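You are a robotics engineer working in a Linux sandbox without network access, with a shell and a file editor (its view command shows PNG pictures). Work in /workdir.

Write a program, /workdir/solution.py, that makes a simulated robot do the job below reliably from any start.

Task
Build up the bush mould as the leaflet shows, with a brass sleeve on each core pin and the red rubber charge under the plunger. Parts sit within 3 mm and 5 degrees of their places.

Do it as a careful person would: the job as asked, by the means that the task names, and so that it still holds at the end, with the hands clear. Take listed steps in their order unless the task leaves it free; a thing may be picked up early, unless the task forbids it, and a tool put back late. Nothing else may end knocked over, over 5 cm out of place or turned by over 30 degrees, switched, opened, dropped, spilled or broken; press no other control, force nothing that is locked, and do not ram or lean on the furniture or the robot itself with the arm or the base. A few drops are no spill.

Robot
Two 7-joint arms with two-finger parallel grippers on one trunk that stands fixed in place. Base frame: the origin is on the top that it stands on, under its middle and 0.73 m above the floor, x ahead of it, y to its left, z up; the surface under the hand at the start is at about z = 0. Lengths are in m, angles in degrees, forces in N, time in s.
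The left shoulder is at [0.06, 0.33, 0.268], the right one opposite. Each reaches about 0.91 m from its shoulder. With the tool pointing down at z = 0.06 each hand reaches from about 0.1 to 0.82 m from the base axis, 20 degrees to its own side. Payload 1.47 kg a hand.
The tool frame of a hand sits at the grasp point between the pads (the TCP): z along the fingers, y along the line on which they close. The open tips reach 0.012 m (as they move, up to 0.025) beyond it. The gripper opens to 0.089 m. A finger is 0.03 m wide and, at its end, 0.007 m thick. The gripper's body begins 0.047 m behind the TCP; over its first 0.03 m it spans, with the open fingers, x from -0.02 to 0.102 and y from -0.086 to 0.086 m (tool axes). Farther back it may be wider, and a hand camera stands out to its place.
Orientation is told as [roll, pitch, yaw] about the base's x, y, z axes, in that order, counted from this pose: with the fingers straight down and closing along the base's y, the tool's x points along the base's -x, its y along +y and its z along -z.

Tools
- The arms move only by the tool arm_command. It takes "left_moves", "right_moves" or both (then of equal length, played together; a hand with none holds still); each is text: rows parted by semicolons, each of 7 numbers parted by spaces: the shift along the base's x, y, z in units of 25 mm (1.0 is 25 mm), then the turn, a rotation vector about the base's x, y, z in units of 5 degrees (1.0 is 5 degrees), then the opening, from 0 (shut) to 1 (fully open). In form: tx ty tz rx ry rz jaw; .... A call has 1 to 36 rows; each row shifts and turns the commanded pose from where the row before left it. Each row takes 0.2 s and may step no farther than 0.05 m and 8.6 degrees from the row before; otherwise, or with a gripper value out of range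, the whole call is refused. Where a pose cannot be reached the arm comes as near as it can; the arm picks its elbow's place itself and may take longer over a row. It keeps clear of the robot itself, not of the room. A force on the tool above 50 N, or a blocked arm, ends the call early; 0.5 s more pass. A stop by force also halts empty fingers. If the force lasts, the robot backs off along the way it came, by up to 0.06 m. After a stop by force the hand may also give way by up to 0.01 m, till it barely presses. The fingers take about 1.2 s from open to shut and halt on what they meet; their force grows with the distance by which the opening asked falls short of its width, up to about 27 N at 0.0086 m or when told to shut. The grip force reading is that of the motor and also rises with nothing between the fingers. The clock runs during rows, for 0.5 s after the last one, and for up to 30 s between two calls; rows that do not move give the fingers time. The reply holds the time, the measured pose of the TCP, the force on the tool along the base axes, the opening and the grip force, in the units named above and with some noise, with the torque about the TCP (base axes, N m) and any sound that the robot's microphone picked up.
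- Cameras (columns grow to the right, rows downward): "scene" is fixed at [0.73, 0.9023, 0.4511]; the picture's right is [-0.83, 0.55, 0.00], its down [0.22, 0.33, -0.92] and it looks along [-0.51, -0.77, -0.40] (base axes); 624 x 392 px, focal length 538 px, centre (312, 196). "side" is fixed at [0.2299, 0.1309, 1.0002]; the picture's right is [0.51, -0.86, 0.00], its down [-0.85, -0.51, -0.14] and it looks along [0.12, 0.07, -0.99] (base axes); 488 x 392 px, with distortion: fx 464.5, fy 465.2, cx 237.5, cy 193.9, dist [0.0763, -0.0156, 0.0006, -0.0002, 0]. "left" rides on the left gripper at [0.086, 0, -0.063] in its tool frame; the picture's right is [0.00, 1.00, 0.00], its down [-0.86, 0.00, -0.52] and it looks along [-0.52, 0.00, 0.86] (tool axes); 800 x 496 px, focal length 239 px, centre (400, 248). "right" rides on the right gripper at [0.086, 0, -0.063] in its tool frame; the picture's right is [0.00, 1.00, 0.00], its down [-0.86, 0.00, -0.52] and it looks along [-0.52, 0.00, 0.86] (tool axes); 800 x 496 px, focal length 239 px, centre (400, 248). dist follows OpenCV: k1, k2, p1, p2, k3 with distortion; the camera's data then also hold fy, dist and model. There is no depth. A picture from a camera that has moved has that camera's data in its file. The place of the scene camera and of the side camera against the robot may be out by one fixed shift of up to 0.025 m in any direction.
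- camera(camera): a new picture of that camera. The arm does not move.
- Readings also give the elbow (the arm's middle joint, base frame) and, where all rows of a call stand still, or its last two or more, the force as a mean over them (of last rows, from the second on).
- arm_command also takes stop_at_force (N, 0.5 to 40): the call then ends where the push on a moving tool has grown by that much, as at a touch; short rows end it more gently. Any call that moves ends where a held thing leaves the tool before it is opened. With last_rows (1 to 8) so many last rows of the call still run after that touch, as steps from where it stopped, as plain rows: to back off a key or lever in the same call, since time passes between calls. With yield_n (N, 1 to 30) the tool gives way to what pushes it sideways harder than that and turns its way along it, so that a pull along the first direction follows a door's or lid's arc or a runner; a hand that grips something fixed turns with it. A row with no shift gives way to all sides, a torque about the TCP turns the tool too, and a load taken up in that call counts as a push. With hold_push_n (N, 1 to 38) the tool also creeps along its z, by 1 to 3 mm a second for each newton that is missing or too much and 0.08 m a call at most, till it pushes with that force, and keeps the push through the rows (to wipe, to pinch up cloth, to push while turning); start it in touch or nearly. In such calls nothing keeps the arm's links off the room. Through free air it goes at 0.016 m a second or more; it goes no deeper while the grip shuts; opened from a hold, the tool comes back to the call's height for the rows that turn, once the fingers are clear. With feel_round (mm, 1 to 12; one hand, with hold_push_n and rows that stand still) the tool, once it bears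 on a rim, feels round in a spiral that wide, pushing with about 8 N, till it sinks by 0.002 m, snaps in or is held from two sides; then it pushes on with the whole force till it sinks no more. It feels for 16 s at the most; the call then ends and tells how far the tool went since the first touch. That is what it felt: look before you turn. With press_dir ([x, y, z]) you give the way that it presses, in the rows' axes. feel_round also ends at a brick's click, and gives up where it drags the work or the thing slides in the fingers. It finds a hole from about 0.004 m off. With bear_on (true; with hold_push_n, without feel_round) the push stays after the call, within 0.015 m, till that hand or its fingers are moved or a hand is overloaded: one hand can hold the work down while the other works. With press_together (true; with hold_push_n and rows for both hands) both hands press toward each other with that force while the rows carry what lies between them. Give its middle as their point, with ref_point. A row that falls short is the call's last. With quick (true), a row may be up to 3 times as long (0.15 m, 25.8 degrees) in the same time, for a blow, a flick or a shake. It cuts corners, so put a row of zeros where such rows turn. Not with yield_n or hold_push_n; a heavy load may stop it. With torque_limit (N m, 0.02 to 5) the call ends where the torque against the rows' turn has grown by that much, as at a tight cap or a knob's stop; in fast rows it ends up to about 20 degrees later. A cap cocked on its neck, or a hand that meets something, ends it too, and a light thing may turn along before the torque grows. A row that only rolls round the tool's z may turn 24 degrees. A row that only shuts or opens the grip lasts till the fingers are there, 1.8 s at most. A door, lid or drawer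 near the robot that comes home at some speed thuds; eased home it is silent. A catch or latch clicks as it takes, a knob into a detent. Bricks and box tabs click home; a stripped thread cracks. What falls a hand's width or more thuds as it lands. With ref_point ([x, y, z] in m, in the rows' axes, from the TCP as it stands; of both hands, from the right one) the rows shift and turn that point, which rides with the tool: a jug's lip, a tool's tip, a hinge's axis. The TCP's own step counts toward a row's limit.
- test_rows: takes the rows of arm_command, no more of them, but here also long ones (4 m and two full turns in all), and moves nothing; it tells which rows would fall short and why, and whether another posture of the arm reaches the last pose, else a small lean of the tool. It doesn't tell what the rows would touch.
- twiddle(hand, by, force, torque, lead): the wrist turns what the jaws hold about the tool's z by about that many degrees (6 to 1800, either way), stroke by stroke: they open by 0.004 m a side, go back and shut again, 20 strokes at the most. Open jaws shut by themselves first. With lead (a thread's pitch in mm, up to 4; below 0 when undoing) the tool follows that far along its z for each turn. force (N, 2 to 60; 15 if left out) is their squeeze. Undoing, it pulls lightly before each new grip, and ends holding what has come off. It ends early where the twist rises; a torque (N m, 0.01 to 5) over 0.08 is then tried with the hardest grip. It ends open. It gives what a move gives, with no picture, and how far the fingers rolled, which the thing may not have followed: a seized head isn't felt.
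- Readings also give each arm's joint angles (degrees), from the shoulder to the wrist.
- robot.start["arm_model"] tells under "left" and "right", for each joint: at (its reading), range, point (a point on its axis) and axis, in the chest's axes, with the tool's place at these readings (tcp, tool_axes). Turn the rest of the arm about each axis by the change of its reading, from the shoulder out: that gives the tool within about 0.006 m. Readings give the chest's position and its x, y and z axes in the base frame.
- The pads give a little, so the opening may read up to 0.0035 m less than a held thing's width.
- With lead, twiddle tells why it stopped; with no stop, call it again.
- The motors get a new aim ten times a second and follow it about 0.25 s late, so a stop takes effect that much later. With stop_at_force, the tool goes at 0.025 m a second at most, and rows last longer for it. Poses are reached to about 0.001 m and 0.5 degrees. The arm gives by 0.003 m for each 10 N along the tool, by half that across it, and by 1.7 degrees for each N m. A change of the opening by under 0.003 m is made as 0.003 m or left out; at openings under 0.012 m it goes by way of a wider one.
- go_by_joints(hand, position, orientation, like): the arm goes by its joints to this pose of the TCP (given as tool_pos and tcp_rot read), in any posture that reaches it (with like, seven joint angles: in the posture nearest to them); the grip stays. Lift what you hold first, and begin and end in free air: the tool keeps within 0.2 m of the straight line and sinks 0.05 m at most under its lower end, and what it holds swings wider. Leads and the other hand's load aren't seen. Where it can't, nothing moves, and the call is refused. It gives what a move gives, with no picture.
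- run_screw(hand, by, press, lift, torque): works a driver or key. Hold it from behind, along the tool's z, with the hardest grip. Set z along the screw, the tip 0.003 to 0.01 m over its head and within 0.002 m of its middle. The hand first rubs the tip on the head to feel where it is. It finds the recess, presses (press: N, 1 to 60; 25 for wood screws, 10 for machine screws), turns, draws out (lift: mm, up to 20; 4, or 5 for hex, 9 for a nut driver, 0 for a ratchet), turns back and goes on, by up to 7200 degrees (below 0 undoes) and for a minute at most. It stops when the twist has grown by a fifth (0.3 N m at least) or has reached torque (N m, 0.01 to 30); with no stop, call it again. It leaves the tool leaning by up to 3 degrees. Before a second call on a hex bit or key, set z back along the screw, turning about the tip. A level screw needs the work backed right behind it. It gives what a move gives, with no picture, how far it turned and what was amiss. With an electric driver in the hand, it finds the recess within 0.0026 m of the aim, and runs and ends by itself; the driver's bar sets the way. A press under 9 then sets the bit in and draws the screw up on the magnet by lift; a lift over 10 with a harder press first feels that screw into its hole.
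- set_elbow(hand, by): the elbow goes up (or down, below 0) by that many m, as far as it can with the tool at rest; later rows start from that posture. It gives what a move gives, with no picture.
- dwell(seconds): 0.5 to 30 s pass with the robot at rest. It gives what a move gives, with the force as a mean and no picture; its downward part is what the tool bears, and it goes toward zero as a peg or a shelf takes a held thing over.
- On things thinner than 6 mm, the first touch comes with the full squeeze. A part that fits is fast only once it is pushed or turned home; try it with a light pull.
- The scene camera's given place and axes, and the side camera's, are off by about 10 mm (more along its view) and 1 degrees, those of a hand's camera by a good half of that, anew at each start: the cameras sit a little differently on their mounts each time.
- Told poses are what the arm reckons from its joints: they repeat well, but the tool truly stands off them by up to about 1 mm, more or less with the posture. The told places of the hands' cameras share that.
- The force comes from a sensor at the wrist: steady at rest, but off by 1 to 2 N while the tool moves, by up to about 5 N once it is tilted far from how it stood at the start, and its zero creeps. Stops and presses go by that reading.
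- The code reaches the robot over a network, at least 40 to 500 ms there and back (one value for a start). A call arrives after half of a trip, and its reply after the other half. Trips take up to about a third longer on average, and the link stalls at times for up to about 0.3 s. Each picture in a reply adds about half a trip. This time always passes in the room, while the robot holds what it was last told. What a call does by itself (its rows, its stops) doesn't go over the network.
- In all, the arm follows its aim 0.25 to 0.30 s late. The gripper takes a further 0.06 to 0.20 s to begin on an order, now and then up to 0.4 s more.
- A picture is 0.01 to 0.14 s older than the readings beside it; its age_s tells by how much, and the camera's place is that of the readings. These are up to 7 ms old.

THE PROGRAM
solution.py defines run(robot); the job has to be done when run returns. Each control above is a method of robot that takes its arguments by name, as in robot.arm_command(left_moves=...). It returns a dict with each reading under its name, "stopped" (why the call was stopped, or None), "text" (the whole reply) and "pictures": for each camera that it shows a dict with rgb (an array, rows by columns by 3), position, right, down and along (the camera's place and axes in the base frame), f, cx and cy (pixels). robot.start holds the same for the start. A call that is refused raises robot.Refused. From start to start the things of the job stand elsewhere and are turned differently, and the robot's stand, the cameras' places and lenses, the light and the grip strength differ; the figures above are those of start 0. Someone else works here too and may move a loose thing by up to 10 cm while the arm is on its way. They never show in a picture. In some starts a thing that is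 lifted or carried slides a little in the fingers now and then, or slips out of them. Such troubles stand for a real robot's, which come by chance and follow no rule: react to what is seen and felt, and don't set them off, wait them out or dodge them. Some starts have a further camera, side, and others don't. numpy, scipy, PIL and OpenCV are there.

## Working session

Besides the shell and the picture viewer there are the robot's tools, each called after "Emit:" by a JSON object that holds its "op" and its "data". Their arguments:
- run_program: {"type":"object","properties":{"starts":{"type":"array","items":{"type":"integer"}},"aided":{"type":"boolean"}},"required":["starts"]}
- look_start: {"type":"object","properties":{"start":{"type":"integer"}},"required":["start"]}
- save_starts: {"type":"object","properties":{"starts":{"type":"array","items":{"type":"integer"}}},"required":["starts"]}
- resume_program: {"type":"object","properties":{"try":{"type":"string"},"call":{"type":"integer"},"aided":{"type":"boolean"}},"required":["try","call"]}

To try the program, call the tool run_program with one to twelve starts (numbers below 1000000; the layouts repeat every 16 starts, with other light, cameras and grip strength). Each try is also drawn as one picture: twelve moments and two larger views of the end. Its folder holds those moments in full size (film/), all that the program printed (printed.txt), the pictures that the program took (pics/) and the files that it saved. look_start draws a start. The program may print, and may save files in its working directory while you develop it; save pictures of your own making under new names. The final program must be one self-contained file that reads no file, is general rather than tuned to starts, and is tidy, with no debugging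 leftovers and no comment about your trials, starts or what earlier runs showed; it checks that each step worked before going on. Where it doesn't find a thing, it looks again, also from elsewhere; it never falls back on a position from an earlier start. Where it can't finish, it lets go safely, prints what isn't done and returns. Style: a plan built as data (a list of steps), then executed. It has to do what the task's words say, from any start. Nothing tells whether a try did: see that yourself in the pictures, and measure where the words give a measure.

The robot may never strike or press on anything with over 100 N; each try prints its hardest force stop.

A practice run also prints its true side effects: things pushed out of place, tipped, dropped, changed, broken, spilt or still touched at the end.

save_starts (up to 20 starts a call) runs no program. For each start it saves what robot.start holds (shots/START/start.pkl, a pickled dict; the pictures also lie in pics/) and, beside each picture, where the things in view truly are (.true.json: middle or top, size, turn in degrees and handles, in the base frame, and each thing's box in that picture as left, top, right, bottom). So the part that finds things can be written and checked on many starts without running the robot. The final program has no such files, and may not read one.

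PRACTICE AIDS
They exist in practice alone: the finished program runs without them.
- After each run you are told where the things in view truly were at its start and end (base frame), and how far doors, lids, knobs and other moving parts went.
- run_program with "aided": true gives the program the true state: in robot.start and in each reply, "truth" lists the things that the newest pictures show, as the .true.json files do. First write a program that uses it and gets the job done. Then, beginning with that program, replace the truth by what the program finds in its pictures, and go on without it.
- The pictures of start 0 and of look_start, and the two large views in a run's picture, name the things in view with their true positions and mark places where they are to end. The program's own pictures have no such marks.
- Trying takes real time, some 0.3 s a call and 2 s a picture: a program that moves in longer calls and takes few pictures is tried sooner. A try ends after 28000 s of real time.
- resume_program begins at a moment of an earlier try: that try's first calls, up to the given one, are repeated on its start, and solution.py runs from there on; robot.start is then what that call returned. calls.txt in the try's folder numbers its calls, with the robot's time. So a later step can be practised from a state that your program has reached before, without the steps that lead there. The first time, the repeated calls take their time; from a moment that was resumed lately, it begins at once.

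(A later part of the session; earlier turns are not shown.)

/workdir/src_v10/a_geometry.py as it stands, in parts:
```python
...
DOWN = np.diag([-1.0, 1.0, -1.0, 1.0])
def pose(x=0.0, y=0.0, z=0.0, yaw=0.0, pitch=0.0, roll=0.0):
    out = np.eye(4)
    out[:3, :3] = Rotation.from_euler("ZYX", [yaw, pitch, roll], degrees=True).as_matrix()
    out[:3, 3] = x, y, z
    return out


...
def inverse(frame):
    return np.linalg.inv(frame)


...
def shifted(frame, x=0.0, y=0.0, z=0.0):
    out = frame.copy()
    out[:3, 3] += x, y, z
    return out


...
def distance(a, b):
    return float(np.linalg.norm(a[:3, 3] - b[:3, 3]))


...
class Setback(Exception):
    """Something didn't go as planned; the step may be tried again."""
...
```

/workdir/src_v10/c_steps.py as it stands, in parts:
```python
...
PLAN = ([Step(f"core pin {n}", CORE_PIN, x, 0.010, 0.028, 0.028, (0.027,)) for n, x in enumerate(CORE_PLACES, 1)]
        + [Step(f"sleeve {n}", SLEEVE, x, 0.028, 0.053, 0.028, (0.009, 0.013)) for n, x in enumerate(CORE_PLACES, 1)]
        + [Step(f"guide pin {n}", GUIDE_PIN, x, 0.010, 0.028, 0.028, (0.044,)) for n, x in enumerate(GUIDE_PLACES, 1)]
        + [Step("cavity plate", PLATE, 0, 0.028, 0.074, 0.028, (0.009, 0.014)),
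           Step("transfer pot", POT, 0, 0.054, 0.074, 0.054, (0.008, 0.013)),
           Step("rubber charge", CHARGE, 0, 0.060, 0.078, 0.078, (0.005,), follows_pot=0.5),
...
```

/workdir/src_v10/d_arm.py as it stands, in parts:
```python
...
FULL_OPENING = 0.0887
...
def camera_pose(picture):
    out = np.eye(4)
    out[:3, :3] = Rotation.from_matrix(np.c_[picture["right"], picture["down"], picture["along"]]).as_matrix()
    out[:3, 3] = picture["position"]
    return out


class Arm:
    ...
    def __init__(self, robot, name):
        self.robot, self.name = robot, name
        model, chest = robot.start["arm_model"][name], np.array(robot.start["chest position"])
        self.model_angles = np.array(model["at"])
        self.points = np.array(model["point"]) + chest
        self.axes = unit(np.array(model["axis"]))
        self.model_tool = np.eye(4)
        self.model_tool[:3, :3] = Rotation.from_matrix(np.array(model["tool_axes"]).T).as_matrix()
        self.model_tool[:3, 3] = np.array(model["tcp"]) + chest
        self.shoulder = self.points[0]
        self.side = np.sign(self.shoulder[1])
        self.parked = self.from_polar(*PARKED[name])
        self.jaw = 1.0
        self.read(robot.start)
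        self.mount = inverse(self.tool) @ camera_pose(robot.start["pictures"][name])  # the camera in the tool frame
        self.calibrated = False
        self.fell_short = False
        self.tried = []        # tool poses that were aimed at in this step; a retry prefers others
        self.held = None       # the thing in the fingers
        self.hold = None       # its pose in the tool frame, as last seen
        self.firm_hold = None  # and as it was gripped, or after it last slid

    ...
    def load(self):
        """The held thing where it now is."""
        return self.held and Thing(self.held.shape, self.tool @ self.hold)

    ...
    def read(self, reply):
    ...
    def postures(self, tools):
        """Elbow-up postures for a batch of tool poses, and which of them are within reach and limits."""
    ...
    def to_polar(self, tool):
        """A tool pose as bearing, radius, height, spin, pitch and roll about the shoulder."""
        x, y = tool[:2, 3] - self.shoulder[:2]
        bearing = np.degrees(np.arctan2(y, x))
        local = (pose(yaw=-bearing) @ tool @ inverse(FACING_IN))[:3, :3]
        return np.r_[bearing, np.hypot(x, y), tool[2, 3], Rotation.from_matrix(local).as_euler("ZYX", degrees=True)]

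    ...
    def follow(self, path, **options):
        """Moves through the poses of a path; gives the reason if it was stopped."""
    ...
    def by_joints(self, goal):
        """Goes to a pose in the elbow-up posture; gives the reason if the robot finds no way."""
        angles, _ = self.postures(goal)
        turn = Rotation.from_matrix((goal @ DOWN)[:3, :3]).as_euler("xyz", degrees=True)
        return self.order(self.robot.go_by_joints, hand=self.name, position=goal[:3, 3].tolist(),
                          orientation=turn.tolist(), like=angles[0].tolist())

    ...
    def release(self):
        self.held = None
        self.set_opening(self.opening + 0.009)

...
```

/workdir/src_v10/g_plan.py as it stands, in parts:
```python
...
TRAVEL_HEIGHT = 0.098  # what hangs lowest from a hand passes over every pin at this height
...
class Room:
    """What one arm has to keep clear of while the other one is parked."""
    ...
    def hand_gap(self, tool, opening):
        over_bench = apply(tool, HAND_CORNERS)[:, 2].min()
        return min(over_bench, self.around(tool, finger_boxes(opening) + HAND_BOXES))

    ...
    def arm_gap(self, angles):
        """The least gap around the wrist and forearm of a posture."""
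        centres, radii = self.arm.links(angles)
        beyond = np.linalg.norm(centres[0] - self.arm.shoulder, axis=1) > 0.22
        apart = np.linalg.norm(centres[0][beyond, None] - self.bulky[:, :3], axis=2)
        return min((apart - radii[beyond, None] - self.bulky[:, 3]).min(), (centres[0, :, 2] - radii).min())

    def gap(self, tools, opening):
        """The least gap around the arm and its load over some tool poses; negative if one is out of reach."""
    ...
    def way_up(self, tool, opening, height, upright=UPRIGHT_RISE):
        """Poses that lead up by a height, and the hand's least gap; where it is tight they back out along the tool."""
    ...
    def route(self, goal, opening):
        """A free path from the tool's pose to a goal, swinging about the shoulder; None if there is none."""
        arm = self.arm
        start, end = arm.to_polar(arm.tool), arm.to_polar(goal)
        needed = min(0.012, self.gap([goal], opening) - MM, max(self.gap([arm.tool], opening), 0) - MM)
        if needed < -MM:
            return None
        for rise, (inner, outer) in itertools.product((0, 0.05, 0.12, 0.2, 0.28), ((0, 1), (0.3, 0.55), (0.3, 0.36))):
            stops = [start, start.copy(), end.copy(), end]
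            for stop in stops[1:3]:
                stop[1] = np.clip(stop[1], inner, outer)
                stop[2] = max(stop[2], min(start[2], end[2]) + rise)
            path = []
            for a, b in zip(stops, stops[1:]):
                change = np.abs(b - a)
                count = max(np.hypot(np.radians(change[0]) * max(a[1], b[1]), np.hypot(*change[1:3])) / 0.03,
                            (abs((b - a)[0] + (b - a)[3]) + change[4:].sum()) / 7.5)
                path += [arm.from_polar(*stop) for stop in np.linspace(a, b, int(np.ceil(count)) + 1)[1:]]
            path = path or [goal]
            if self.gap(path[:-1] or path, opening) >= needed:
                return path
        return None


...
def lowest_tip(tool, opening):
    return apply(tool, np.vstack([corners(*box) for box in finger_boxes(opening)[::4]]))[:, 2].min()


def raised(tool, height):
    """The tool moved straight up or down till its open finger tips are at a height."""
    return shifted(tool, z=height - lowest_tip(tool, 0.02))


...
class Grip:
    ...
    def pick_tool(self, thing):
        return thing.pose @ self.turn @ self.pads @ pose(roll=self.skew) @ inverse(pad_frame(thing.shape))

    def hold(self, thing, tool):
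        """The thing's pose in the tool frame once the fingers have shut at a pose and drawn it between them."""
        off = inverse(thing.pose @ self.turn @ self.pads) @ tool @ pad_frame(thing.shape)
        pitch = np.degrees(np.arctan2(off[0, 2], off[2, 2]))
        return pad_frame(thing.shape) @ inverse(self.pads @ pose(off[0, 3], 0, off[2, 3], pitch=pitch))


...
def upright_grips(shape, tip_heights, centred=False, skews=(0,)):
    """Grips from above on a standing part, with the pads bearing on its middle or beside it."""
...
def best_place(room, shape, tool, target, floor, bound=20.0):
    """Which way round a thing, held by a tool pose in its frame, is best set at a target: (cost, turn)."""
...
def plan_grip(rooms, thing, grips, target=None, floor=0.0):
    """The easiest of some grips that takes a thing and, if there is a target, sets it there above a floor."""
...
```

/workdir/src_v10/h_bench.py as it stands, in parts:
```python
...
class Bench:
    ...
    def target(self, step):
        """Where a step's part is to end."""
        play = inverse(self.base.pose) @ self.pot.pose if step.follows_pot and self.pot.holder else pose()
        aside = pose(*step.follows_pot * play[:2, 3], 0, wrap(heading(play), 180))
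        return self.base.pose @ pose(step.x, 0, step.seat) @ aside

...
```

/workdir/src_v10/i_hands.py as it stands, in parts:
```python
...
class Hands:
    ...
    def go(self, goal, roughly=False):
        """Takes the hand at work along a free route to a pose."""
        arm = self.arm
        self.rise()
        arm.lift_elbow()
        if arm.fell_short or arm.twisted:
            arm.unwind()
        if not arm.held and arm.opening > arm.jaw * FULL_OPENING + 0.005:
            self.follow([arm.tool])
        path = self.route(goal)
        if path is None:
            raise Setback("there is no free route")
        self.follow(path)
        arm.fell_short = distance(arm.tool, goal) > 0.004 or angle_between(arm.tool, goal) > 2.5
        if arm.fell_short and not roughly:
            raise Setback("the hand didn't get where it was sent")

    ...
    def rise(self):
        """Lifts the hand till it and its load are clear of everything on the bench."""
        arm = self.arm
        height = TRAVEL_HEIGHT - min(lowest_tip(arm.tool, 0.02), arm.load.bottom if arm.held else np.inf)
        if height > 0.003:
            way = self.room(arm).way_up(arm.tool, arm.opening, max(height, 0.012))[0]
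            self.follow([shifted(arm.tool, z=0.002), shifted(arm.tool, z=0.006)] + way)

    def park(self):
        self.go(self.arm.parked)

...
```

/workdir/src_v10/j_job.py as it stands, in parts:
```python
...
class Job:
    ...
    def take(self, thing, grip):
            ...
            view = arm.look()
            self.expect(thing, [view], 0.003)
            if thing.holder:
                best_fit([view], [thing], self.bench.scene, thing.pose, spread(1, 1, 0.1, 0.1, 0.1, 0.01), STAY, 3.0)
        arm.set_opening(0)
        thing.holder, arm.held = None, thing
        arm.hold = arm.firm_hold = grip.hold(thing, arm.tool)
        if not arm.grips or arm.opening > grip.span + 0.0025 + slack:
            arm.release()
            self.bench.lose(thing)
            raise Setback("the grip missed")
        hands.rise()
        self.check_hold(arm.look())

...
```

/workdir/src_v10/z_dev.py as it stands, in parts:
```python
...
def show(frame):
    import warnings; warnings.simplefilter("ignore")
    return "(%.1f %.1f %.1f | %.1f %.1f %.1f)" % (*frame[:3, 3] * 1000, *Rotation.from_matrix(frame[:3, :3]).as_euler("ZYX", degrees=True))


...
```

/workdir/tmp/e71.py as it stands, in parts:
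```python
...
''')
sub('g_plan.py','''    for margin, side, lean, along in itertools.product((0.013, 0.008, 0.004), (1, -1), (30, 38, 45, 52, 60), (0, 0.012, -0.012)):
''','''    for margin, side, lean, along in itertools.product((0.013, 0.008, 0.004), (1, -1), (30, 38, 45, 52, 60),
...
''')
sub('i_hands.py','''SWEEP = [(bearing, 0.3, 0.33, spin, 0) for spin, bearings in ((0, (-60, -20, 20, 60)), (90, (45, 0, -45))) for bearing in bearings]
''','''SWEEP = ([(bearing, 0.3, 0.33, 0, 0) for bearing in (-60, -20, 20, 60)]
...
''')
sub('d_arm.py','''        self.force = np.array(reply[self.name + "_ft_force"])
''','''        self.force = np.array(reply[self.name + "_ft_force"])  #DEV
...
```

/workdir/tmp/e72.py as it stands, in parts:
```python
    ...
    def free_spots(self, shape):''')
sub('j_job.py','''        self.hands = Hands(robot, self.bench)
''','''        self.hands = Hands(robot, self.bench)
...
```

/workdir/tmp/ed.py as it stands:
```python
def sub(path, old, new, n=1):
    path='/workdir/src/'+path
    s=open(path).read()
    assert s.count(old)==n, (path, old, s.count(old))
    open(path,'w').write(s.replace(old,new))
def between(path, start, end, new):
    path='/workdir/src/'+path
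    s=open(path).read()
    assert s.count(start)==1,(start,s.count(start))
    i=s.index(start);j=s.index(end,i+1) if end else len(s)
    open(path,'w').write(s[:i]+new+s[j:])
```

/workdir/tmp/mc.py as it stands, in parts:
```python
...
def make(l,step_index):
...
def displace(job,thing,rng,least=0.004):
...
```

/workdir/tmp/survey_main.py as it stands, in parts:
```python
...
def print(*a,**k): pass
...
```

```bash
cd /workdir && cat tmp/mc.py; cat > tmp/stuck.py <<'EOF'
exec(open('/workdir/tmp/mc2.py').read().split("if __name__=='__main__':\n    l=15")[0])
import json
job=make(10,2);h=job.hands;arm=h.right;h.arm=arm
h.left.tool=h.left.parked;h.left.angles=h.left.postures(h.left.parked)[0][0]
fs=sorted(glob.glob('/workdir/runs/049_start3010/pics/*.json'),key=lambda f:int(f.split('/')[-1].split('_')[0]))
for f in fs[-16:]:
    tool=camera_pose(json.load(open(f)))@inverse(arm.mount)
    print(f[-14:],show(tool@DOWN),arm.to_polar(tool),arm.postures(tool)[1],arm.postures(tool)[0].round())
arm.tool=tool;arm.opening=0.02
room=h.room(arm)
for z in (0,.01,.02,.03,.05,.1,.15,.2):
    t=shifted(tool,z=z);a,ok=arm.postures(t)
    print(z,ok,a.round(),round(room.hand_gap(t,.02),4),round(room.arm_gap(a[0]),4))
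print(show(h.left.parked))
EOF
python tmp/stuck.py
```

```text
exec(open('/workdir/tmp/dev.py').read())
for f in sorted(glob.glob('/workdir/src/[ij]_*.py')): exec(compile(''.join(l for l in open(f) if '#DEV' not in l),f,'exec'))
ST=pickle.load(open('/workdir/shots/0/start.pkl','rb'))
class Done(Exception): pass
def make(l,step_index):
    job=Job(types.SimpleNamespace(start=ST,Refused=Exception));b=job.bench
    free=list(b.things)
    for t in true_scene(l):
        if t.shape in STORES: continue
        m=next(x for x in free if x.shape is t.shape);free.remove(m)
        move_group(b.group(m),t.pose) if t.shape is not LEAFLET else setattr(m,'pose',t.pose)
    b.missing=[x for x in free if x.shape not in STORES]
    for step in PLAN[:step_index]:
        t=min((x for x in b.things if x.shape is step.shape and x.holder is not b.base),key=lambda x:distance(x.pose,b.base.pose))
        t.holder=None;t.pose=b.target(step);t.holder=b.base
    for a in job.hands.arms:
        a.tool=a.parked;a.angles=a.postures(a.parked)[0][0]
    return job
def outcome(job,step):
    def take(thing,grip): job.taken=thing,grip
    def put_down(): raise Done('via')
    job.take,job.put_down=take,put_down
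    try:
        job.fetch(step);return 'direct'
    except Done as d: return str(d)
    except Setback as s: return 'none'
def displace(job,thing,rng,least=0.004):
    b=job.bench;g=b.group(thing);before=g[0].pose
    while True:
        a,r=rng.uniform(0,2*np.pi),rng.uniform(0.04,0.1)
        move_group(g,shifted(before,r*np.cos(a),r*np.sin(a)))
        sk=g[0].skin()
        ok=all(not o.contains(sk,least).any() and not g[0].contains(o.skin(),least).any() for o in b.scene if o not in g and o.shape is not LEAFLET)
        lf=apply(inverse(b.leaflet.pose),sk)
        ok&=not((np.abs(lf[:,0])<0.215)&(np.abs(lf[:,1])<0.105)).any()
        tb=trunk_balls(job.hands.arms)
        ok&=(np.linalg.norm(sk[:,None]-tb[:,:3],axis=2)-tb[:,3]).min()>0
        if ok: return r*np.cos(a),r*np.sin(a)
if __name__=='__main__':
    import collections
    N=int(sys.argv[1]);part=int(sys.argv[2]);res=collections.Counter();bad=[]
    for l in range(part,16,2):
        for si in (0,5,6,8,9,10,11):
            for k in range(N):
                job=make(l,si);step=PLAN[si];b=job.bench
                t=next(x for x in b.things if x.shape is step.shape and x.holder is not b.base)
                d=displace(job,t,np.random.default_rng([l,si,k]))
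                o=outcome(job,step);res[step.title,o]+=1
                if o=='none': bad.append((l,si,k));print(l,step.title,k,b.group(t)[0].middle[:2],round(heading(t.pose)),flush=True)
    print(sorted(res.items()));pickle.dump(bad,open(f'/workdir/tmp/bad{part}.pkl','wb'))
221_right.json (341.8 -431.7 330.1 | 160.0 0.4 -0.1) [-19.842   0.3     0.33   -0.116  -0.399   0.119] [ True] [[-20. -35.   0. 132.   0.  83.   0.]]
224_right.json (210.9 -589.2 329.5 | 119.7 -0.2 0.3) [-59.812   0.3     0.33   -0.476   0.156  -0.269] [ True] [[-60. -35.   0. 131.  -0.  84.   1.]]
227_right.json (272.0 -542.4 329.3 | -135.1 0.0 -0.1) [-45.059   0.3     0.329  90.005  -0.048   0.113] [ True] [[-45. -35.   0. 131.   0.  84. -90.]]
229_right.json (359.1 -330.3 329.3 | -90.2 0.2 -0.2) [-0.062  0.299  0.329 89.833 -0.241  0.215] [ True] [[ -0. -35.   0. 131.   0.  84. -90.]]
231_right.json (272.7 -119.7 329.6 | -45.1 0.3 0.3) [44.689  0.299  0.33  90.229 -0.259 -0.334] [ True] [[ 44. -35.   0. 132.   0.  83. -90.]]
234_right.json (398.4 105.1 178.3 | -121.7 0.3 -0.4) [52.134  0.551  0.178  6.192 -0.319  0.362] [ True] [[ 52.  18.   0. 103.   0.  59.  -7.]]
237_right.json (372.9 215.5 159.5 | 148.1 -0.3 0.2) [ 60.165   0.629   0.159 -92.091   0.26   -0.183] [ True] [[60. 35.  0. 80.  0. 66. 92.]]
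239_right.json (344.6 91.3 159.2 | -31.6 -0.0 0.2) [55.975  0.508  0.159 92.384  0.022 -0.174] [ True] [[ 56.  11.   0. 115.  -0.  54. -92.]]
242_right.json (307.1 119.2 123.8 | -86.8 7.0 -0.2) [61.195  0.513  0.124 32.034 -7.018  0.182] [ True] [[ 60.  12.   0. 122.   6.  40. -38.]]
244_right.json (306.7 118.8 86.0 | -86.7 7.3 0.1) [61.209  0.512  0.086 32.071 -7.329 -0.088] [ True] [[ 60.  16.   0. 124.   7.  34. -39.]]
247_right.json (307.6 119.7 56.8 | -86.2 7.0 -0.2) [61.173  0.513  0.057 32.599 -6.97   0.245] [ True] [[ 60.  20.   0. 124.   8.  31. -40.]]
251_right.json (307.6 119.2 150.6 | -86.2 7.0 -0.3) [61.141  0.513  0.151 32.613 -6.974  0.257] [ True] [[ 60.  10.   0. 120.   6.  45. -38.]]
253_right.json (266.0 357.8 150.0 | -41.4 7.0 0.2) [73.337  0.718  0.15  65.297 -6.959 -0.194] [ True] [[ 71.  59.   0.  41.   7.  77. -69.]]
255_right.json (266.0 357.8 92.9 | -41.4 6.9 -0.3) [73.33   0.718  0.093 65.229 -6.943  0.29 ] [ True] [[ 71.  61.   0.  47.   7.  70. -69.]]
258_right.json (265.7 357.0 62.8 | -41.4 6.9 0.1) [73.34   0.717  0.063 65.29  -6.93  -0.082] [ True] [[ 71.  61.   0.  51.   7.  65. -70.]]
261_right.json (265.3 357.7 104.5 | -41.4 6.9 0.1) [73.383  0.718  0.105 65.244 -6.932 -0.117] [ True] [[ 71.  59.   0.  47.   7.  70. -69.]]
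0 [ True] [[ 71.  59.   0.  47.   7.  70. -69.]] 0.0091 0.0161
0.01 [ True] [[ 71.  59.   0.  46.   7.  72. -69.]] 0.0077 0.0199
0.02 [ True] [[ 71.  59.   0.  45.   7.  73. -69.]] 0.0069 0.0242
0.03 [ True] [[ 71.  59.   0.  43.   7.  75. -69.]] 0.0066 0.0288
0.05 [ True] [[ 71.  59.   0.  39.   6.  78. -68.]] 0.0059 0.0389
0.1 [False] [[ 71.  69.   0.  13.   6.  94. -67.]] 0.0047 0.0575
0.15 [False] [[ 71.  52.   0.  38.   6.  87. -68.]] 0.0148 0.0584
0.2 [False] [[ 71.  48.   0.  38.   6.  91. -67.]] 0.03 0.0605
(186.9 601.9 400.0 | 65.0 0.0 180.0)
```

```bash
cd /workdir && cat > tmp/stuck2.py <<'EOF'
exec(open('/workdir/tmp/mc2.py').read().split("if __name__=='__main__':\n    l=15")[0])
def at(arm,tool):
    arm.tool=tool;arm.angles=arm.postures(tool)[0][0]
def risen(h,arm):
    height = TRAVEL_HEIGHT - min(lowest_tip(arm.tool, 0.02), arm.load.bottom if arm.held else np.inf)
    if height>0.003: at(arm,h.room(arm).way_up(arm.tool, arm.opening, max(height, 0.012))[0][-1])
part=int(sys.argv[1]);n=bad=0
for l in range(part,16,2):
    for si,step in enumerate(PLAN):
        for name in ('left','right'):
            job=make(l,si);h=job.hands;b=job.bench;arm=h.arm=getattr(h,name);shape=step.shape
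            t=min((x for x in b.things if x.shape is shape and x.holder is not b.base),key=lambda x:distance(x.pose,b.base.pose))
            g=plan_grip([(h.room(arm,t),0)],t,upright_grips(shape,step.tips,step.drops_in),b.target(step),step.floor)
            if not g: continue
            n+=1;out=[]
            pick=g.pick_tool(t);arm.opening=g.opening;arm.jaw=g.opening/FULL_OPENING
            above=h.room(arm,t).way_up(pick,g.opening,max(TRAVEL_HEIGHT,t.top+0.03)-lowest_tip(pick,0.02))[0][-1]
            if not h.route(above): out.append('in')
            at(arm,pick);arm.held=t;t.holder=None;arm.hold=g.hold(t,pick);arm.opening=shape.width;arm.jaw=0;risen(h,arm)
            if not h.route(arm.parked): out.append('out of pick')
            turn=best_place(h.room(arm),shape,inverse(arm.hold),b.target(step),step.floor)[1]
            if turn is None: out.append('no place')
            else:
                tool_at=lambda z:b.target(step)@pose(z=z-step.seat)@turn@inverse(arm.hold)
                high=max(TRAVEL_HEIGHT,step.mouth+0.025)
                if not any(h.route(shifted(tool_at(high),z=r)) for r in ((0,) if step.hides_mould else (0,.05,.1))): out.append('to place')
                at(arm,raised(tool_at(step.seat),max(step.seat+shape.height,step.floor)+0.025));arm.held=None;t.pose=b.target(step);t.holder=b.base
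                arm.opening=shape.width+0.009;arm.jaw=arm.opening/FULL_OPENING;risen(h,arm)
                if not h.route(arm.parked): out.append('out of place %.4f'%h.room(arm).gap([arm.tool],arm.opening))
            if out: bad+=1;print(l,step.title,name,round(g.cost,2),out,flush=True)
print(n,bad)
EOF
(time python tmp/stuck2.py 0 > tmp/s0.txt) 2>&1 | grep real & python tmp/stuck2.py 1 > tmp/s1.txt; wait; cat tmp/s0.txt tmp/s1.txt
```

```text
real	3m4.814s
0 cavity plate right 2.88 ['out of place 0.0078']
0 transfer pot right 4.46 ['out of place 0.0055']
2 core pin 1 right 2.81 ['to place', 'out of place 0.0101']
2 core pin 2 right 0.79 ['out of place 0.0118']
2 sleeve 1 right 2.7 ['out of place 0.0054']
2 sleeve 2 right 1.25 ['out of place 0.0063']
2 sleeve 3 right 1.05 ['out of place 0.0132']
10 sleeve 1 right 1.1 ['in', 'out of pick']
14 sleeve 2 right 1.73 ['in', 'out of pick']
171 9
1 sleeve 3 right 4.45 ['in', 'out of pick']
181 1
```

```bash
cd /workdir && cat > tmp/stuck3.py <<'EOF'
src=open('/workdir/tmp/stuck2.py').read()
src=src.replace("part=int(sys.argv[1])","""
plain=Room.route
def spy(self,goal,opening):
    r=plain(self,goal,opening)
    if r is None:
        seen=[];g=self.gap
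        def gap(tools,o):
            v=g(tools,o);seen.append(round(v*1000,1))
            if len(tools)>1 and v>-1:
                per=[g([t],o) for t in tools];seen[-1]=(seen[-1],int(np.argmin(per)),len(per))
            return v
        self.gap=gap;plain(self,goal,opening);self.gap=g;print('   ',[x if isinstance(x,tuple) else float(x) for x in seen].__repr__().replace('np.float64','').replace('-1000.0','x'))
    return r
Room.route=spy
part=0""").replace("for l in range(part,16,2):","for l in (0,2,10,14,1):").replace("for name in ('left','right'):","for name in ('right',):").replace("job=make(l,si);h","if (l,si) not in ((0,8),(0,9),(2,0),(2,1),(2,3),(2,4),(2,5),(10,3),(14,4),(1,5)): continue\n            job=make(l,si);h")
exec(src)
EOF
python tmp/stuck3.py
```

```text
    [30.0, 7.8, ((-8.0), 18, 38), ((-8.0), 20, 37), ((2.6), 1, 34), ((-5.3), 1, 40), ((-3.7), 2, 37), ((-0.2), 1, 33), ((-5.8), 1, 41), ((-7.3), 2, 38), ((-3.4), 1, 32), ((-5.8), 1, 44), ((-8.5), 2, 39), ((-5.7), 1, 33), ((-5.7), 1, 48), ((-9.0), 2, 41), ((-6.9), 1, 35)]
0 cavity plate right 2.88 ['out of place 0.0078']
    [30.0, 5.5, ((-8.0), 18, 38), ((-8.0), 20, 37), x, ((-8.0), 1, 40), ((-4.1), 1, 37), ((-1.6), 1, 33), ((-8.6), 1, 41), ((-7.4), 1, 38), ((-4.6), 1, 32), ((-8.5), 1, 44), ((-8.8), 1, 39), ((-6.7), 1, 33), ((-8.5), 1, 48), ((-9.7), 1, 41), ((-7.7), 1, 35)]
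0 transfer pot right 4.46 ['out of place 0.0055']
    [4.1, 30.0, x, ((-5.7), 18, 21), ((-5.7), 31, 34), x, ((-7.7), 20, 23), ((-7.4), 32, 35), x, ((-5.3), 23, 26), ((-8.1), 32, 35), x, x, ((-6.7), 36, 39), x, x, ((-5.4), 39, 42)]
    [0.9, 30.0, x, ((-6.4), 19, 21), ((-6.7), 32, 34), x, ((-6.4), 20, 22), ((-6.7), 33, 35), x, ((-7.3), 23, 25), ((-7.2), 33, 35), x, x, ((-7.1), 36, 38), x, x, ((-6.3), 39, 41)]
    [x, 30.0]
    [30.0, 10.1, ((-3.2), 24, 42), ((1.7), 2, 39), ((1.6), 2, 36), ((2.6), 1, 44), ((-5.0), 3, 40), ((-2.0), 2, 35), x, ((-7.8), 3, 40), ((-5.9), 2, 34), x, ((-5.1), 2, 41), ((-7.5), 3, 36), x, ((-6.9), 3, 44), ((-7.0), 2, 37)]
2 core pin 1 right 2.81 ['to place', 'out of place 0.0101']
    [30.0, 11.8, ((-6.6), 22, 40), ((-9.0), 4, 38), ((-8.7), 4, 34), ((4.5), 24, 42), ((-14.8), 5, 38), ((-11.9), 4, 34), ((7.8), 3, 44), ((-10.8), 4, 38), ((-15.3), 5, 34), x, ((-3.7), 2, 40), ((-14.5), 4, 34), x, ((-3.2), 3, 42), ((-8.7), 4, 36)]
2 core pin 2 right 0.79 ['out of place 0.0118']
    [30.0, 5.4, ((-8.0), 23, 42), ((-41.8), 3, 39), ((-42.3), 3, 38), ((1.5), 1, 44), ((-51.3), 4, 40), ((-47.4), 3, 38), x, ((-50.5), 3, 40), ((-53.0), 3, 38), x, ((-40.1), 3, 41), ((-52.8), 3, 40), x, ((-30.3), 3, 44), ((-49.4), 3, 41)]
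2 sleeve 1 right 2.7 ['out of place 0.0054']
    [30.0, 6.3, ((-8.0), 22, 40), ((-41.1), 3, 38), ((-40.5), 3, 35), x, ((-44.8), 3, 38), ((-42.8), 3, 36), x, ((-47.8), 4, 38), ((-45.2), 3, 36), x, ((-40.5), 3, 40), ((-47.3), 4, 37), x, ((-32.1), 3, 42), ((-47.9), 4, 39)]
2 sleeve 2 right 1.25 ['out of place 0.0063']
    [30.0, 13.2, ((-8.0), 20, 39), ((-29.2), 3, 38), ((-28.9), 3, 34), x, ((-30.9), 3, 37), ((-30.6), 3, 34), x, ((-30.9), 4, 38), ((-31.0), 3, 35), x, ((-26.9), 4, 39), ((-30.7), 3, 36), x, ((-19.4), 3, 41), ((-30.5), 4, 37)]
2 sleeve 3 right 1.05 ['out of place 0.0132']
    [12.1, 30.0, ((-8.0), 15, 35), ((-7.5), 15, 35), ((9.5), 31, 32), ((-5.8), 16, 37), ((-3.5), 15, 35), ((9.1), 30, 31), ((7.6), 36, 38), ((5.9), 34, 36), ((8.5), 30, 31), x, ((5.6), 37, 39), ((8.1), 30, 32), x, ((5.7), 39, 41), ((6.8), 32, 34)]
    [30.0, 11.2, ((-8.0), 18, 35), ((-8.0), 19, 35), ((8.7), 0, 32), ((-5.3), 21, 37), ((-1.0), 20, 35), ((8.3), 0, 31), ((8.3), 0, 38), ((5.8), 1, 36), ((7.7), 0, 30), x, ((5.6), 1, 39), ((7.4), 0, 32), x, ((6.1), 1, 41), ((6.3), 1, 34)]
10 sleeve 1 right 1.1 ['in', 'out of pick']
    [10.2, 30.0, ((-8.0), 17, 40), ((-28.9), 34, 38), ((-28.5), 31, 35), ((0.6), 18, 42), ((-35.6), 33, 38), ((-32.0), 31, 35), ((4.3), 41, 43), ((-36.6), 35, 39), ((-36.3), 32, 36), x, ((-27.6), 36, 40), ((-38.4), 33, 37), x, ((-18.7), 38, 42), ((-36.7), 34, 38)]
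    [30.0, 8.7, ((-8.0), 23, 40), ((-30.7), 3, 38), ((-30.4), 3, 35), ((-1.8), 24, 41), ((-37.2), 3, 38), ((-33.9), 3, 35), ((4.4), 0, 43), ((-35.6), 3, 38), ((-37.9), 3, 36), x, ((-25.0), 3, 40), ((-38.4), 3, 37), x, ((-16.0), 2, 42), ((-35.1), 3, 38)]
14 sleeve 2 right 1.73 ['in', 'out of pick']
    [27.6, 30.0, ((-8.0), 21, 46), ((-8.0), 15, 41), ((3.5), 30, 37), x, ((-8.0), 17, 41), ((-1.4), 29, 37), x, ((-0.4), 35, 41), ((-1.5), 29, 37), x, ((-5.8), 36, 42), ((0.5), 32, 38), x, ((-2.8), 38, 44), ((-4.6), 33, 39)]
    [30.0, 30.0, ((-8.0), 21, 46), ((-8.0), 23, 41), ((1.4), 6, 37), x, ((-8.0), 24, 41), ((-2.0), 7, 36), x, ((0.6), 5, 41), ((0.1), 7, 37), x, ((0.4), 5, 42), ((0.9), 5, 38), x, ((5.1), 5, 44), ((0.3), 5, 39)]
1 sleeve 3 right 4.45 ['in', 'out of pick']
10 10
```

```bash
cd /workdir && cat > tmp/e1.py <<'EOF'
import sys;sys.path.insert(0,'/workdir/tmp')
from ed import *
between('g_plan.py','''        for rise, (inner, outer) in itertools.product((0, 0.05''','''            path = []
''','''        for aside, rise, (inner, outer) in itertools.product((0, 12), (0, 0.05, 0.12, 0.2, 0.28), RADIUS_BANDS):
            swing = np.r_[np.clip((end[0] - start[0]) / 2, -aside, aside), np.zeros(5)]
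            stops = [start, start + swing, start + swing, end - swing, end - swing, end]
            for stop in stops[2:4]:
                stop[1] = np.clip(stop[1], inner, outer)
                stop[2] = max(stop[2], min(start[2], end[2]) + rise)
''')
sub('g_plan.py','''lies on

''','''lies on
RADIUS_BANDS = ((0, 1), (0.3, 0.55), (0.3, 0.36))  # how far from its shoulder a hand may swing past things

''')
EOF
python tmp/e1.py; python tmp/stuck3.py
```

```text
10 0
```

```bash
cd /workdir && cat >> tmp/stuck.py <<'EOF'
at=shifted(tool,z=0.016);arm.tool=at;arm.angles=arm.postures(at)[0][0];arm.jaw=.02/FULL_OPENING
print(h.route(arm.parked) is not None)
EOF
python tmp/stuck.py | tail -1
cat > tmp/stuck4.py <<'EOF'
src=open('/workdir/tmp/stuck2.py').read()
src=src.replace("            g=plan_grip(","""            rng=np.random.default_rng([l,si,int(sys.argv[2])]);displace(job,b.base,rng);displace(job,t,rng)
            g=plan_grip(""")
exec(src)
EOF
(timeout 560 python tmp/stuck4.py 0 1 > tmp/s0.txt) & timeout 560 python tmp/stuck4.py 1 1 > tmp/s1.txt; wait; cat tmp/s0.txt tmp/s1.txt
```

```text
True
154 0
9 rubber charge right 2.54 ['in']
173 1
```

```bash
cd /workdir && cat > tmp/e2.py <<'EOF'
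import sys;sys.path.insert(0,'/workdir/tmp')
from ed import *
sub('d_arm.py','''        self.held = None       # the thing''','''        self.trail = []        # the poses of its latest routes
        self.held = None       # the thing''')
sub('d_arm.py','''        angles, _ = self.postures(goal)
        turn = Rot''','''        angles, self.trail = self.postures(goal)[0], []
        turn = Rot''')
sub('i_hands.py','''            raise Setback("there is no free route")
        self.follow(path)
''','''            raise Setback("there is no free route")
        start = arm.tool
        self.follow(path)
        arm.trail = (arm.trail + [start] + path)[-80:]
''')
sub('i_hands.py','''    def park(self):
''','''    def get_clear(self):
        """Lifts the hand and, if it is hemmed in, takes it back along the way it came till it has a route to rest."""
        arm = self.arm
        self.rise()
        while arm.trail and not self.route(arm.parked):
            log("BACK OUT")  #DEV
            arm.trail, back = arm.trail[:-4], arm.trail[:-5:-1]
            self.follow([shifted(tool, z=max(arm.tool[2, 3] - tool[2, 3], 0)) for tool in back])

    def park(self):
        self.get_clear()
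''')
sub('j_job.py','''            arm.release()
        hands.rise()
        while self''','''            arm.release()
        hands.get_clear()
        while self''')
EOF
python tmp/e2.py && ./build.sh
```

```text
2130 solution.py
```

Emit:
{"op": "run_program", "data": {"starts": [3010]}}

```text
start 3010: the program ran to its end; ended at 771 s after 369 calls; force stops 0; side effects: none; picture: runs/050_start3010/film.png
truly, at the start (base frame, m): mould base middle [0.264, 0.358, 0.014], turned -41.0 degrees; core pin middle [0.377, 0.167, 0.026], turned 123.0 degrees; core pin middle [0.342, 0.144, 0.026], turned 123.0 degrees; core pin middle [0.306, 0.121, 0.026], turned 123.0 degrees; guide pin middle [0.39, 0.121, 0.036], turned 123.0 degrees; guide pin middle [0.344, 0.091, 0.036], turned 123.0 degrees; brass sleeve middle [0.429, 0.068, 0.013], turned -139.0 degrees; brass sleeve middle [0.313, 0.242, 0.013], turned 69.0 degrees; brass sleeve middle [0.264, 0.034, 0.013], turned -171.0 degrees; cavity plate middle [0.525, 0.447, 0.013], turned -100.0 degrees; transfer pot middle [0.58, 0.275, 0.012], turned 74.0 degrees; rubber charge middle [0.71, 0.38, 0.006], turned 4.0 degrees; mould plunger middle [0.387, 0.528, 0.014], turned -16.0 degrees; pin block middle [0.354, 0.125, 0.009], turned -147.0 degrees; mould leaflet middle [0.631, 0.035, 0.133], turned -137.0 degrees; rubber puck middle [0.619, 0.583, 0.006], turned 135.0 degrees
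truly, at the end (base frame, m): mould base middle [0.264, 0.359, 0.014], turned -41.0 degrees; core pin middle [0.29, 0.336, 0.032], turned 173.0 degrees; core pin middle [0.264, 0.359, 0.032], turned 155.0 degrees; core pin middle [0.238, 0.381, 0.032], turned 151.0 degrees; guide pin middle [0.316, 0.313, 0.042], turned 139.0 degrees; guide pin middle [0.212, 0.404, 0.042], turned -179.0 degrees; brass sleeve middle [0.238, 0.381, 0.041], turned -154.0 degrees; brass sleeve middle [0.29, 0.336, 0.041], turned 100.0 degrees; brass sleeve middle [0.263, 0.359, 0.041], turned -124.0 degrees; cavity plate middle [0.264, 0.359, 0.041], turned 139.0 degrees; transfer pot middle [0.263, 0.359, 0.066], turned -41.0 degrees; rubber charge middle [0.264, 0.358, 0.065], turned -42.0 degrees; mould plunger middle [0.263, 0.359, 0.084], turned -42.0 degrees
sleeve 1: the part has slipped out of the fingers
guide pin 2: the part has slipped out of the fingers
The mould is built.
```

```bash
cd /workdir && sed -n 50,80p runs/049_start3010/calls.txt | tr '\n' ';'; ls runs/049_start3010/pics/*.png | xargs -n1 basename | tr '\n' ' '; cat src/f_search.py
```

```text
50 124.3 s arm_command;51 124.5 s camera;52 126.7 s arm_command;53 130.9 s arm_command;54 131.0 s camera;55 132.6 s arm_command;56 135.5 s arm_command;57 135.7 s camera;58 137.7 s arm_command;59 140.5 s arm_command;60 140.7 s camera;61 143.5 s arm_command;62 143.7 s camera;63 145.5 s arm_command;64 147.2 s arm_command;65 148.9 s arm_command;66 152.0 s arm_command;67 152.2 s camera;68 154.2 s arm_command;69 156.6 s arm_command;70 158.3 s arm_command;71 160.0 s arm_command;72 160.1 s camera;73 163.8 s arm_command;74 163.9 s camera;75 170.2 s arm_command;76 170.4 s camera;77 184.7 s set_elbow;78 188.2 s arm_command;79 188.4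 s camera;80 192.2 s arm_command;000_left.png 000_right.png 000_scene.png 000_side.png 007_left.png 010_left.png 012_left.png 016_left.png 018_left.png 021_left.png 023_left.png 026_left.png 028_left.png 031_left.png 033_left.png 037_left.png 040_left.png 043_left.png 049_left.png 051_left.png 055_left.png 058_left.png 061_left.png 063_left.png 067_left.png 070_left.png 074_left.png 076_left.png 082_left.png 088_left.png 090_left.png 093_left.png 097_left.png 099_left.png 102_left.png 104_left.png 106_left.png 110_left.png 113_left.png 116_left.png 120_left.png 122_left.png 124_left.png 126_left.png 130_left.png 132_left.png 134_left.png 137_left.png 139_left.png 141_left.png 144_left.png 146_left.png 148_left.png 151_left.png 153_left.png 155_left.png 158_left.png 160_left.png 163_left.png 167_left.png 169_left.png 171_left.png 173_left.png 175_left.png 177_left.png 179_left.png 183_left.png 186_left.png 190_left.png 193_left.png 196_left.png 200_left.png 204_right.png 208_right.png 214_right.png 217_right.png 219_right.png 221_right.png 224_right.png 227_right.png 229_right.png 231_right.png 234_right.png 237_right.png 239_right.png 242_right.png 244_right.png 247_right.png 251_right.png 253_right.png 255_right.png 258_right.png 261_right.png # ---------------------------------------------------------------------------------------------------
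# Searching: where on the bench do the pictures look like a thing?
# ---------------------------------------------------------------------------------------------------

WORK_AREA = ((0.0, -0.30), (1.0, 0.80))
REACHED_AREA = ((-0.1, -0.8), (1.0, 0.9))
LEAFLET_AREA = ((0.2, -0.6), (1.1, 0.6))


def ramp(values, low, high):
    return np.clip((values - low) / (high - low), 0, 1)


def colour_layers(tones):
    """How much each pixel is of each colour, from log colours relative to the bench's."""
    light, red, blue = tones.mean(-1), tones[..., 0] - tones[..., 1], tones[..., 2] - tones[..., 1]
    grey = ramp(np.abs(red), 0.25, 0.13) * ramp(np.abs(blue - 0.04), 0.25, 0.14)
    return {"black": ramp(light, -0.6, -1.2), "dark": ramp(light, -0.2, -0.55) * grey,
            "steel": ramp(light, -0.6, -0.3) * grey, "blue": ramp(blue - red, 0.3, 0.5),
            "red": ramp(red, 0.32, 0.5), "brass": ramp(blue, -0.18, -0.4) * ramp(red, 0.5, 0.35)}


def bench_colour(view):
    """The colour of the bare bench in a picture: the brighter half of what it shows of the work area."""
    grid = np.mgrid[0.05:0.9:0.01, -0.1:0.5:0.01, 0:1].reshape(3, -1).T
    pixels, seen = view.project(grid)
    seen &= ~view.covered(grid)
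    colours = view.sample(pixels[seen][None])[0] if seen.sum() > 20 else view.image.reshape(-1, 3)
    return np.median(colours[colours.sum(1) >= np.median(colours.sum(1))], axis=0)


def hand_mask(view):
    """0 where the hand or its load covers a picture, else 1."""
    columns, rows = np.meshgrid(*(np.arange(2, size, 4) for size in view.size))
    rays = np.c_[(np.c_[columns.ravel(), rows.ravel()] - view.centre) / view.focal, np.ones(rows.size)]
    free = ~view.covered(apply(view.camera, rays), 4 * MM).reshape(rows.shape)
    return cv2.resize(free.astype(np.float32), tuple(view.size))


def marks(layer, weight, points, directions=None):
    """Template marks (layer, point, direction, weight) that share a weight."""
    directions = [None] * len(points) if directions is None else directions
    return [(layer, point, direction, weight / len(points)) for point, direction in zip(points, directions)]


def level_loop(length, width, z):
    return corners((-length / 2, -width / 2, z), (length / 2, width / 2, z))[[0, 4, 6, 2]]


def template(shape):
    """The marks by which a thing that stands on the bench is known."""
    top = shape.height
    if shape is LEAFLET:
        rules = [(on_leaflet(-0.2, up), on_leaflet(0.2, up)) for up in LEAFLET_RULES[1:5]]
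        picture = np.array([on_leaflet(x, 0.047) for x in (0.035, 0.05, 0.15, 0.165)])
        return marks("edge", 2.0, *along_edges(rules, 0.02)) + marks("blue", 0.5, picture)
    if shape is SLEEVE:
        out = marks("black", 0.3, np.array([(0, 0, top)]))
        for z in top * np.array([0.35, 0.6, 0.85]):
            out += marks(shape.colour, 0.3, circle(0, 0, z, shape.radius / 2, 4))
            out += marks(shape.colour, -0.3, circle(0, 0, z, shape.radius + 0.007, 8))
        return out
    if shape.radius:
        return (marks(shape.name, 1.0, np.outer([0.15, 0.4, 0.65, 0.9], (0, 0, top)))
                + marks("edge", 0.5, *along_loop(circle(0, 0, top, shape.radius - TAPER / 2, 24), 0.003)))
    out = marks("edge", 1.0, *along_loop(level_loop(shape.length, shape.width, top), 0.008))
    face = along_loop(level_loop(shape.length - 0.014, shape.width - 0.014, top), 0.016)[0]
    if shape.colour:
        out += marks(shape.colour, 0.7, face) + marks("busy", -0.3, face)
    if shape.colour not in ("", "steel"):
        out += marks(shape.colour, -0.5, along_loop(level_loop(shape.length + 0.02, shape.width + 0.02, top), 0.02)[0])
    if shape.colour and shape.holes:
        out += marks("black", 0.5, np.array([(x, y, top) for x, y, _ in shape.holes]))
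    return out


def fallen_template(thing):
    """The marks of a fallen part that lies over the origin, along x."""
    shape, above = thing.shape, np.array([0, 0, 1.0])
    if not shape.radius:
        points, directions = along_edges([apply(thing.pose, edge) for edge in straight_edges(shape)], 0.006)
        seen = ~thing.hides(above, points) & (np.abs(directions[:, 2]) < 0.5) & (points[:, 2] > 0.008)
        middle = spaced((-0.3 * shape.length, 0, thing.top), (0.3 * shape.length, 0, thing.top), 0.012)
        return marks("edge", 1.0, points[seen], directions[seen]) + marks(shape.colour, 0.4, middle)
    length, size = shape.height, shape.radius
    ends = level_loop(length, 2 * size, size)
    axis = along_edges([((-length / 2, 0, size), (length / 2, 0, size))], 0.004)
    around = along_loop(level_loop(length + 0.012, 2 * size + 0.012, size), 0.006)[0]
    colour = {SLEEVE: "brass", GUIDE_PIN: "black", CORE_PIN: "busy"}[shape]
    return (marks("edge", 0.7, *along_edges([ends[:2], ends[2:]], 0.004))
            + marks("edge", 0.5, *along_edges([ends[1:3], ends[::3]], 0.003))
            + marks(colour, 0.6, axis[0]) + marks(colour, -0.4, around))


def joint_template(things):
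    """The marks of a thing with what is set into it, as far as they show from above, in the frame of the first."""
    out = []
    for thing in things:
        if len(things) > 1 and thing.shape in (CORE_PIN, SLEEVE):
            continue
        local = inverse(things[0].pose) @ thing.pose
        for layer, point, direction, weight in template(thing.shape):
            place = apply(thing.pose, point)
            if not any(other.hides(place + (0, 0, 1), place[None])[0] for other in things if other is not thing):
                turned = None if direction is None else local[:3, :3] @ direction
                out.append((layer, apply(local, point), turned, weight))
    return out


def flanks(layers, rays, radius):
    """How much each cell lies between two edges that run away from the camera, as an upright rod's do."""
    x, y = unit(rays).astype(np.float32).transpose(2, 0, 1)
    along_ray = layers["cos"] * (x * x - y * y) + layers["sin"] * 2 * x * y
    rows, columns = np.indices(x.shape, np.float32)
    return np.minimum(*(cv2.remap(along_ray, columns + side * x, rows - side * y, cv2.INTER_LINEAR)
                        for side in (radius, -radius)))


class Chart:
    """Pictures laid onto level planes over a part of the bench, and averaged there."""

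    MARGIN = 0.1

    def __init__(self, views, area, cell):
        self.views = [(view, bench_colour(view), hand_mask(view)) for view in views]
        self.cell, self.origin = cell, np.array(area[0]) - self.MARGIN
        self.xs, self.ys = (np.arange(low - self.MARGIN, high + self.MARGIN, cell) for low, high in zip(*area))
        self.levels = {}

    def grid(self, z):
        return np.stack(np.meshgrid(self.xs, self.ys, [z], indexing="ij"), -1)[:, :, 0]

    def level(self, z):
        """The layers of the plane at a height: colours, edges by their doubled angle, busyness and pins."""
        z = round(z / self.cell) * self.cell
        if z not in self.levels:
            grid, sums, total = self.grid(z), {}, 0.02 * len(self.views)
            for view, bench, mask in self.views:
                pixels, seen = view.project(grid)
                weight = seen * cv2.remap(mask, *pixels.astype(np.float32).transpose(2, 0, 1), cv2.INTER_LINEAR)
                weight = (weight * unit(grid - view.camera[:3, 3])[..., 2] ** 2).astype(np.float32)
                tones = np.log((view.sample(pixels) + 15) / (bench + 15))
                across, along = (cv2.Sobel(tones, -1, *order) / 8 for order in ((0, 1), (1, 0)))
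                scale = 1 / ((across ** 2 + along ** 2).sum(2) + 0.06 ** 2)
                layers = colour_layers(tones) | {
                    "cos": (along ** 2 - across ** 2).sum(2) * scale, "sin": -2 * (across * along).sum(2) * scale,
                    "busy": 1 - 0.06 ** 2 * scale}
                for pin in (CORE_PIN, GUIDE_PIN):
                    layers[pin.name] = flanks(layers, (grid - view.camera[:3, 3])[..., :2], pin.radius / self.cell)
                for name, layer in layers.items():
                    sums[name] = sums.get(name, 0) + weight * layer
                total = total + weight
            self.levels[z] = {name: cv2.GaussianBlur(layer / total, (0, 0), 0.7) for name, layer in sums.items()}
        return self.levels[z]

    def bare_spots(self, things):
        """Places of the bench around some things, each with the radius that is bare but for those things."""
        layers, every = self.level(0.0), int(0.02 / self.cell)
        taken = np.any([thing.contains(self.grid(0.0), 0.02) for thing in things], 0)
        bare = taken | (layers["steel"] > 0.5) & (layers["busy"] < 0.3)
        radius = cv2.distanceTransform(bare.astype(np.uint8), cv2.DIST_L2, 3) * self.cell
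        regions = cv2.connectedComponents((radius > 0.02).astype(np.uint8))[1]
        radius[regions != np.bincount(regions[taken & (regions > 0)], minlength=1).argmax()] = 0
        return np.dstack([self.grid(0.0)[..., :2], radius])[::every, ::every].reshape(-1, 3)

    def best_poses(self, pattern, period, count, z=0.0, solids=()):
        """The free poses at a height at which a template fits best, each with its share of the full score."""
        size = max(np.hypot(*mark[1][:2]) for mark in pattern)
        pad = int(size / self.cell) + 2
        padded = {}
        shape = len(self.xs), len(self.ys)
        best, best_yaw = np.full(shape, -1.0), np.zeros(shape)
        for yaw in np.linspace(0, period, int(np.radians(period) * size / (1.8 * self.cell)) + 1, endpoint=False):
            turn, score = pose(yaw=yaw), np.zeros(shape, np.float32)
            for layer, point, direction, weight in pattern:
                terms = [(layer, weight)]
                if layer == "edge":
                    doubled = 2 * (np.arctan2(direction[1], direction[0]) + np.radians(yaw))
                    terms = [("cos", weight * np.cos(doubled)), ("sin", weight * np.sin(doubled))]
                x, y = np.rint(apply(turn, point)[:2] / self.cell).astype(int) + pad
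                for name, factor in terms:
                    key = name, round(point[2] / self.cell)
                    if key not in padded:
                        padded[key] = np.pad(self.level(z + point[2])[name], pad)
                    score += np.float32(factor) * padded[key][x:x + shape[0], y:y + shape[1]]
            best_yaw[score > best] = yaw
            best = np.maximum(best, score)
        if solids:
            best[np.any([thing.contains(self.grid(z + 0.004), 0.003) for thing in solids], 0)] = -1
        if z:
            best[~np.any([thing.contains(self.grid(z - 0.001)) for thing in solids], 0)] = -1
        edge, apart = int(self.MARGIN / self.cell), int(min(0.012 + size / 8, size) / self.cell)
        inner = best[edge:-edge, edge:-edge]
        poses, full = [], sum(max(mark[3], 0) for mark in pattern)
        for _ in range(count):
            x, y = np.array(np.unravel_index(inner.argmax(), inner.shape)) + edge
            if best[x, y] > 0:
                poses.append((pose(self.xs[x], self.ys[y], z, best_yaw[x, y]), best[x, y] / full))
            best[max(x - apart, 0):x + apart + 1, max(y - apart, 0):y + apart + 1] = -1
        return poses
```

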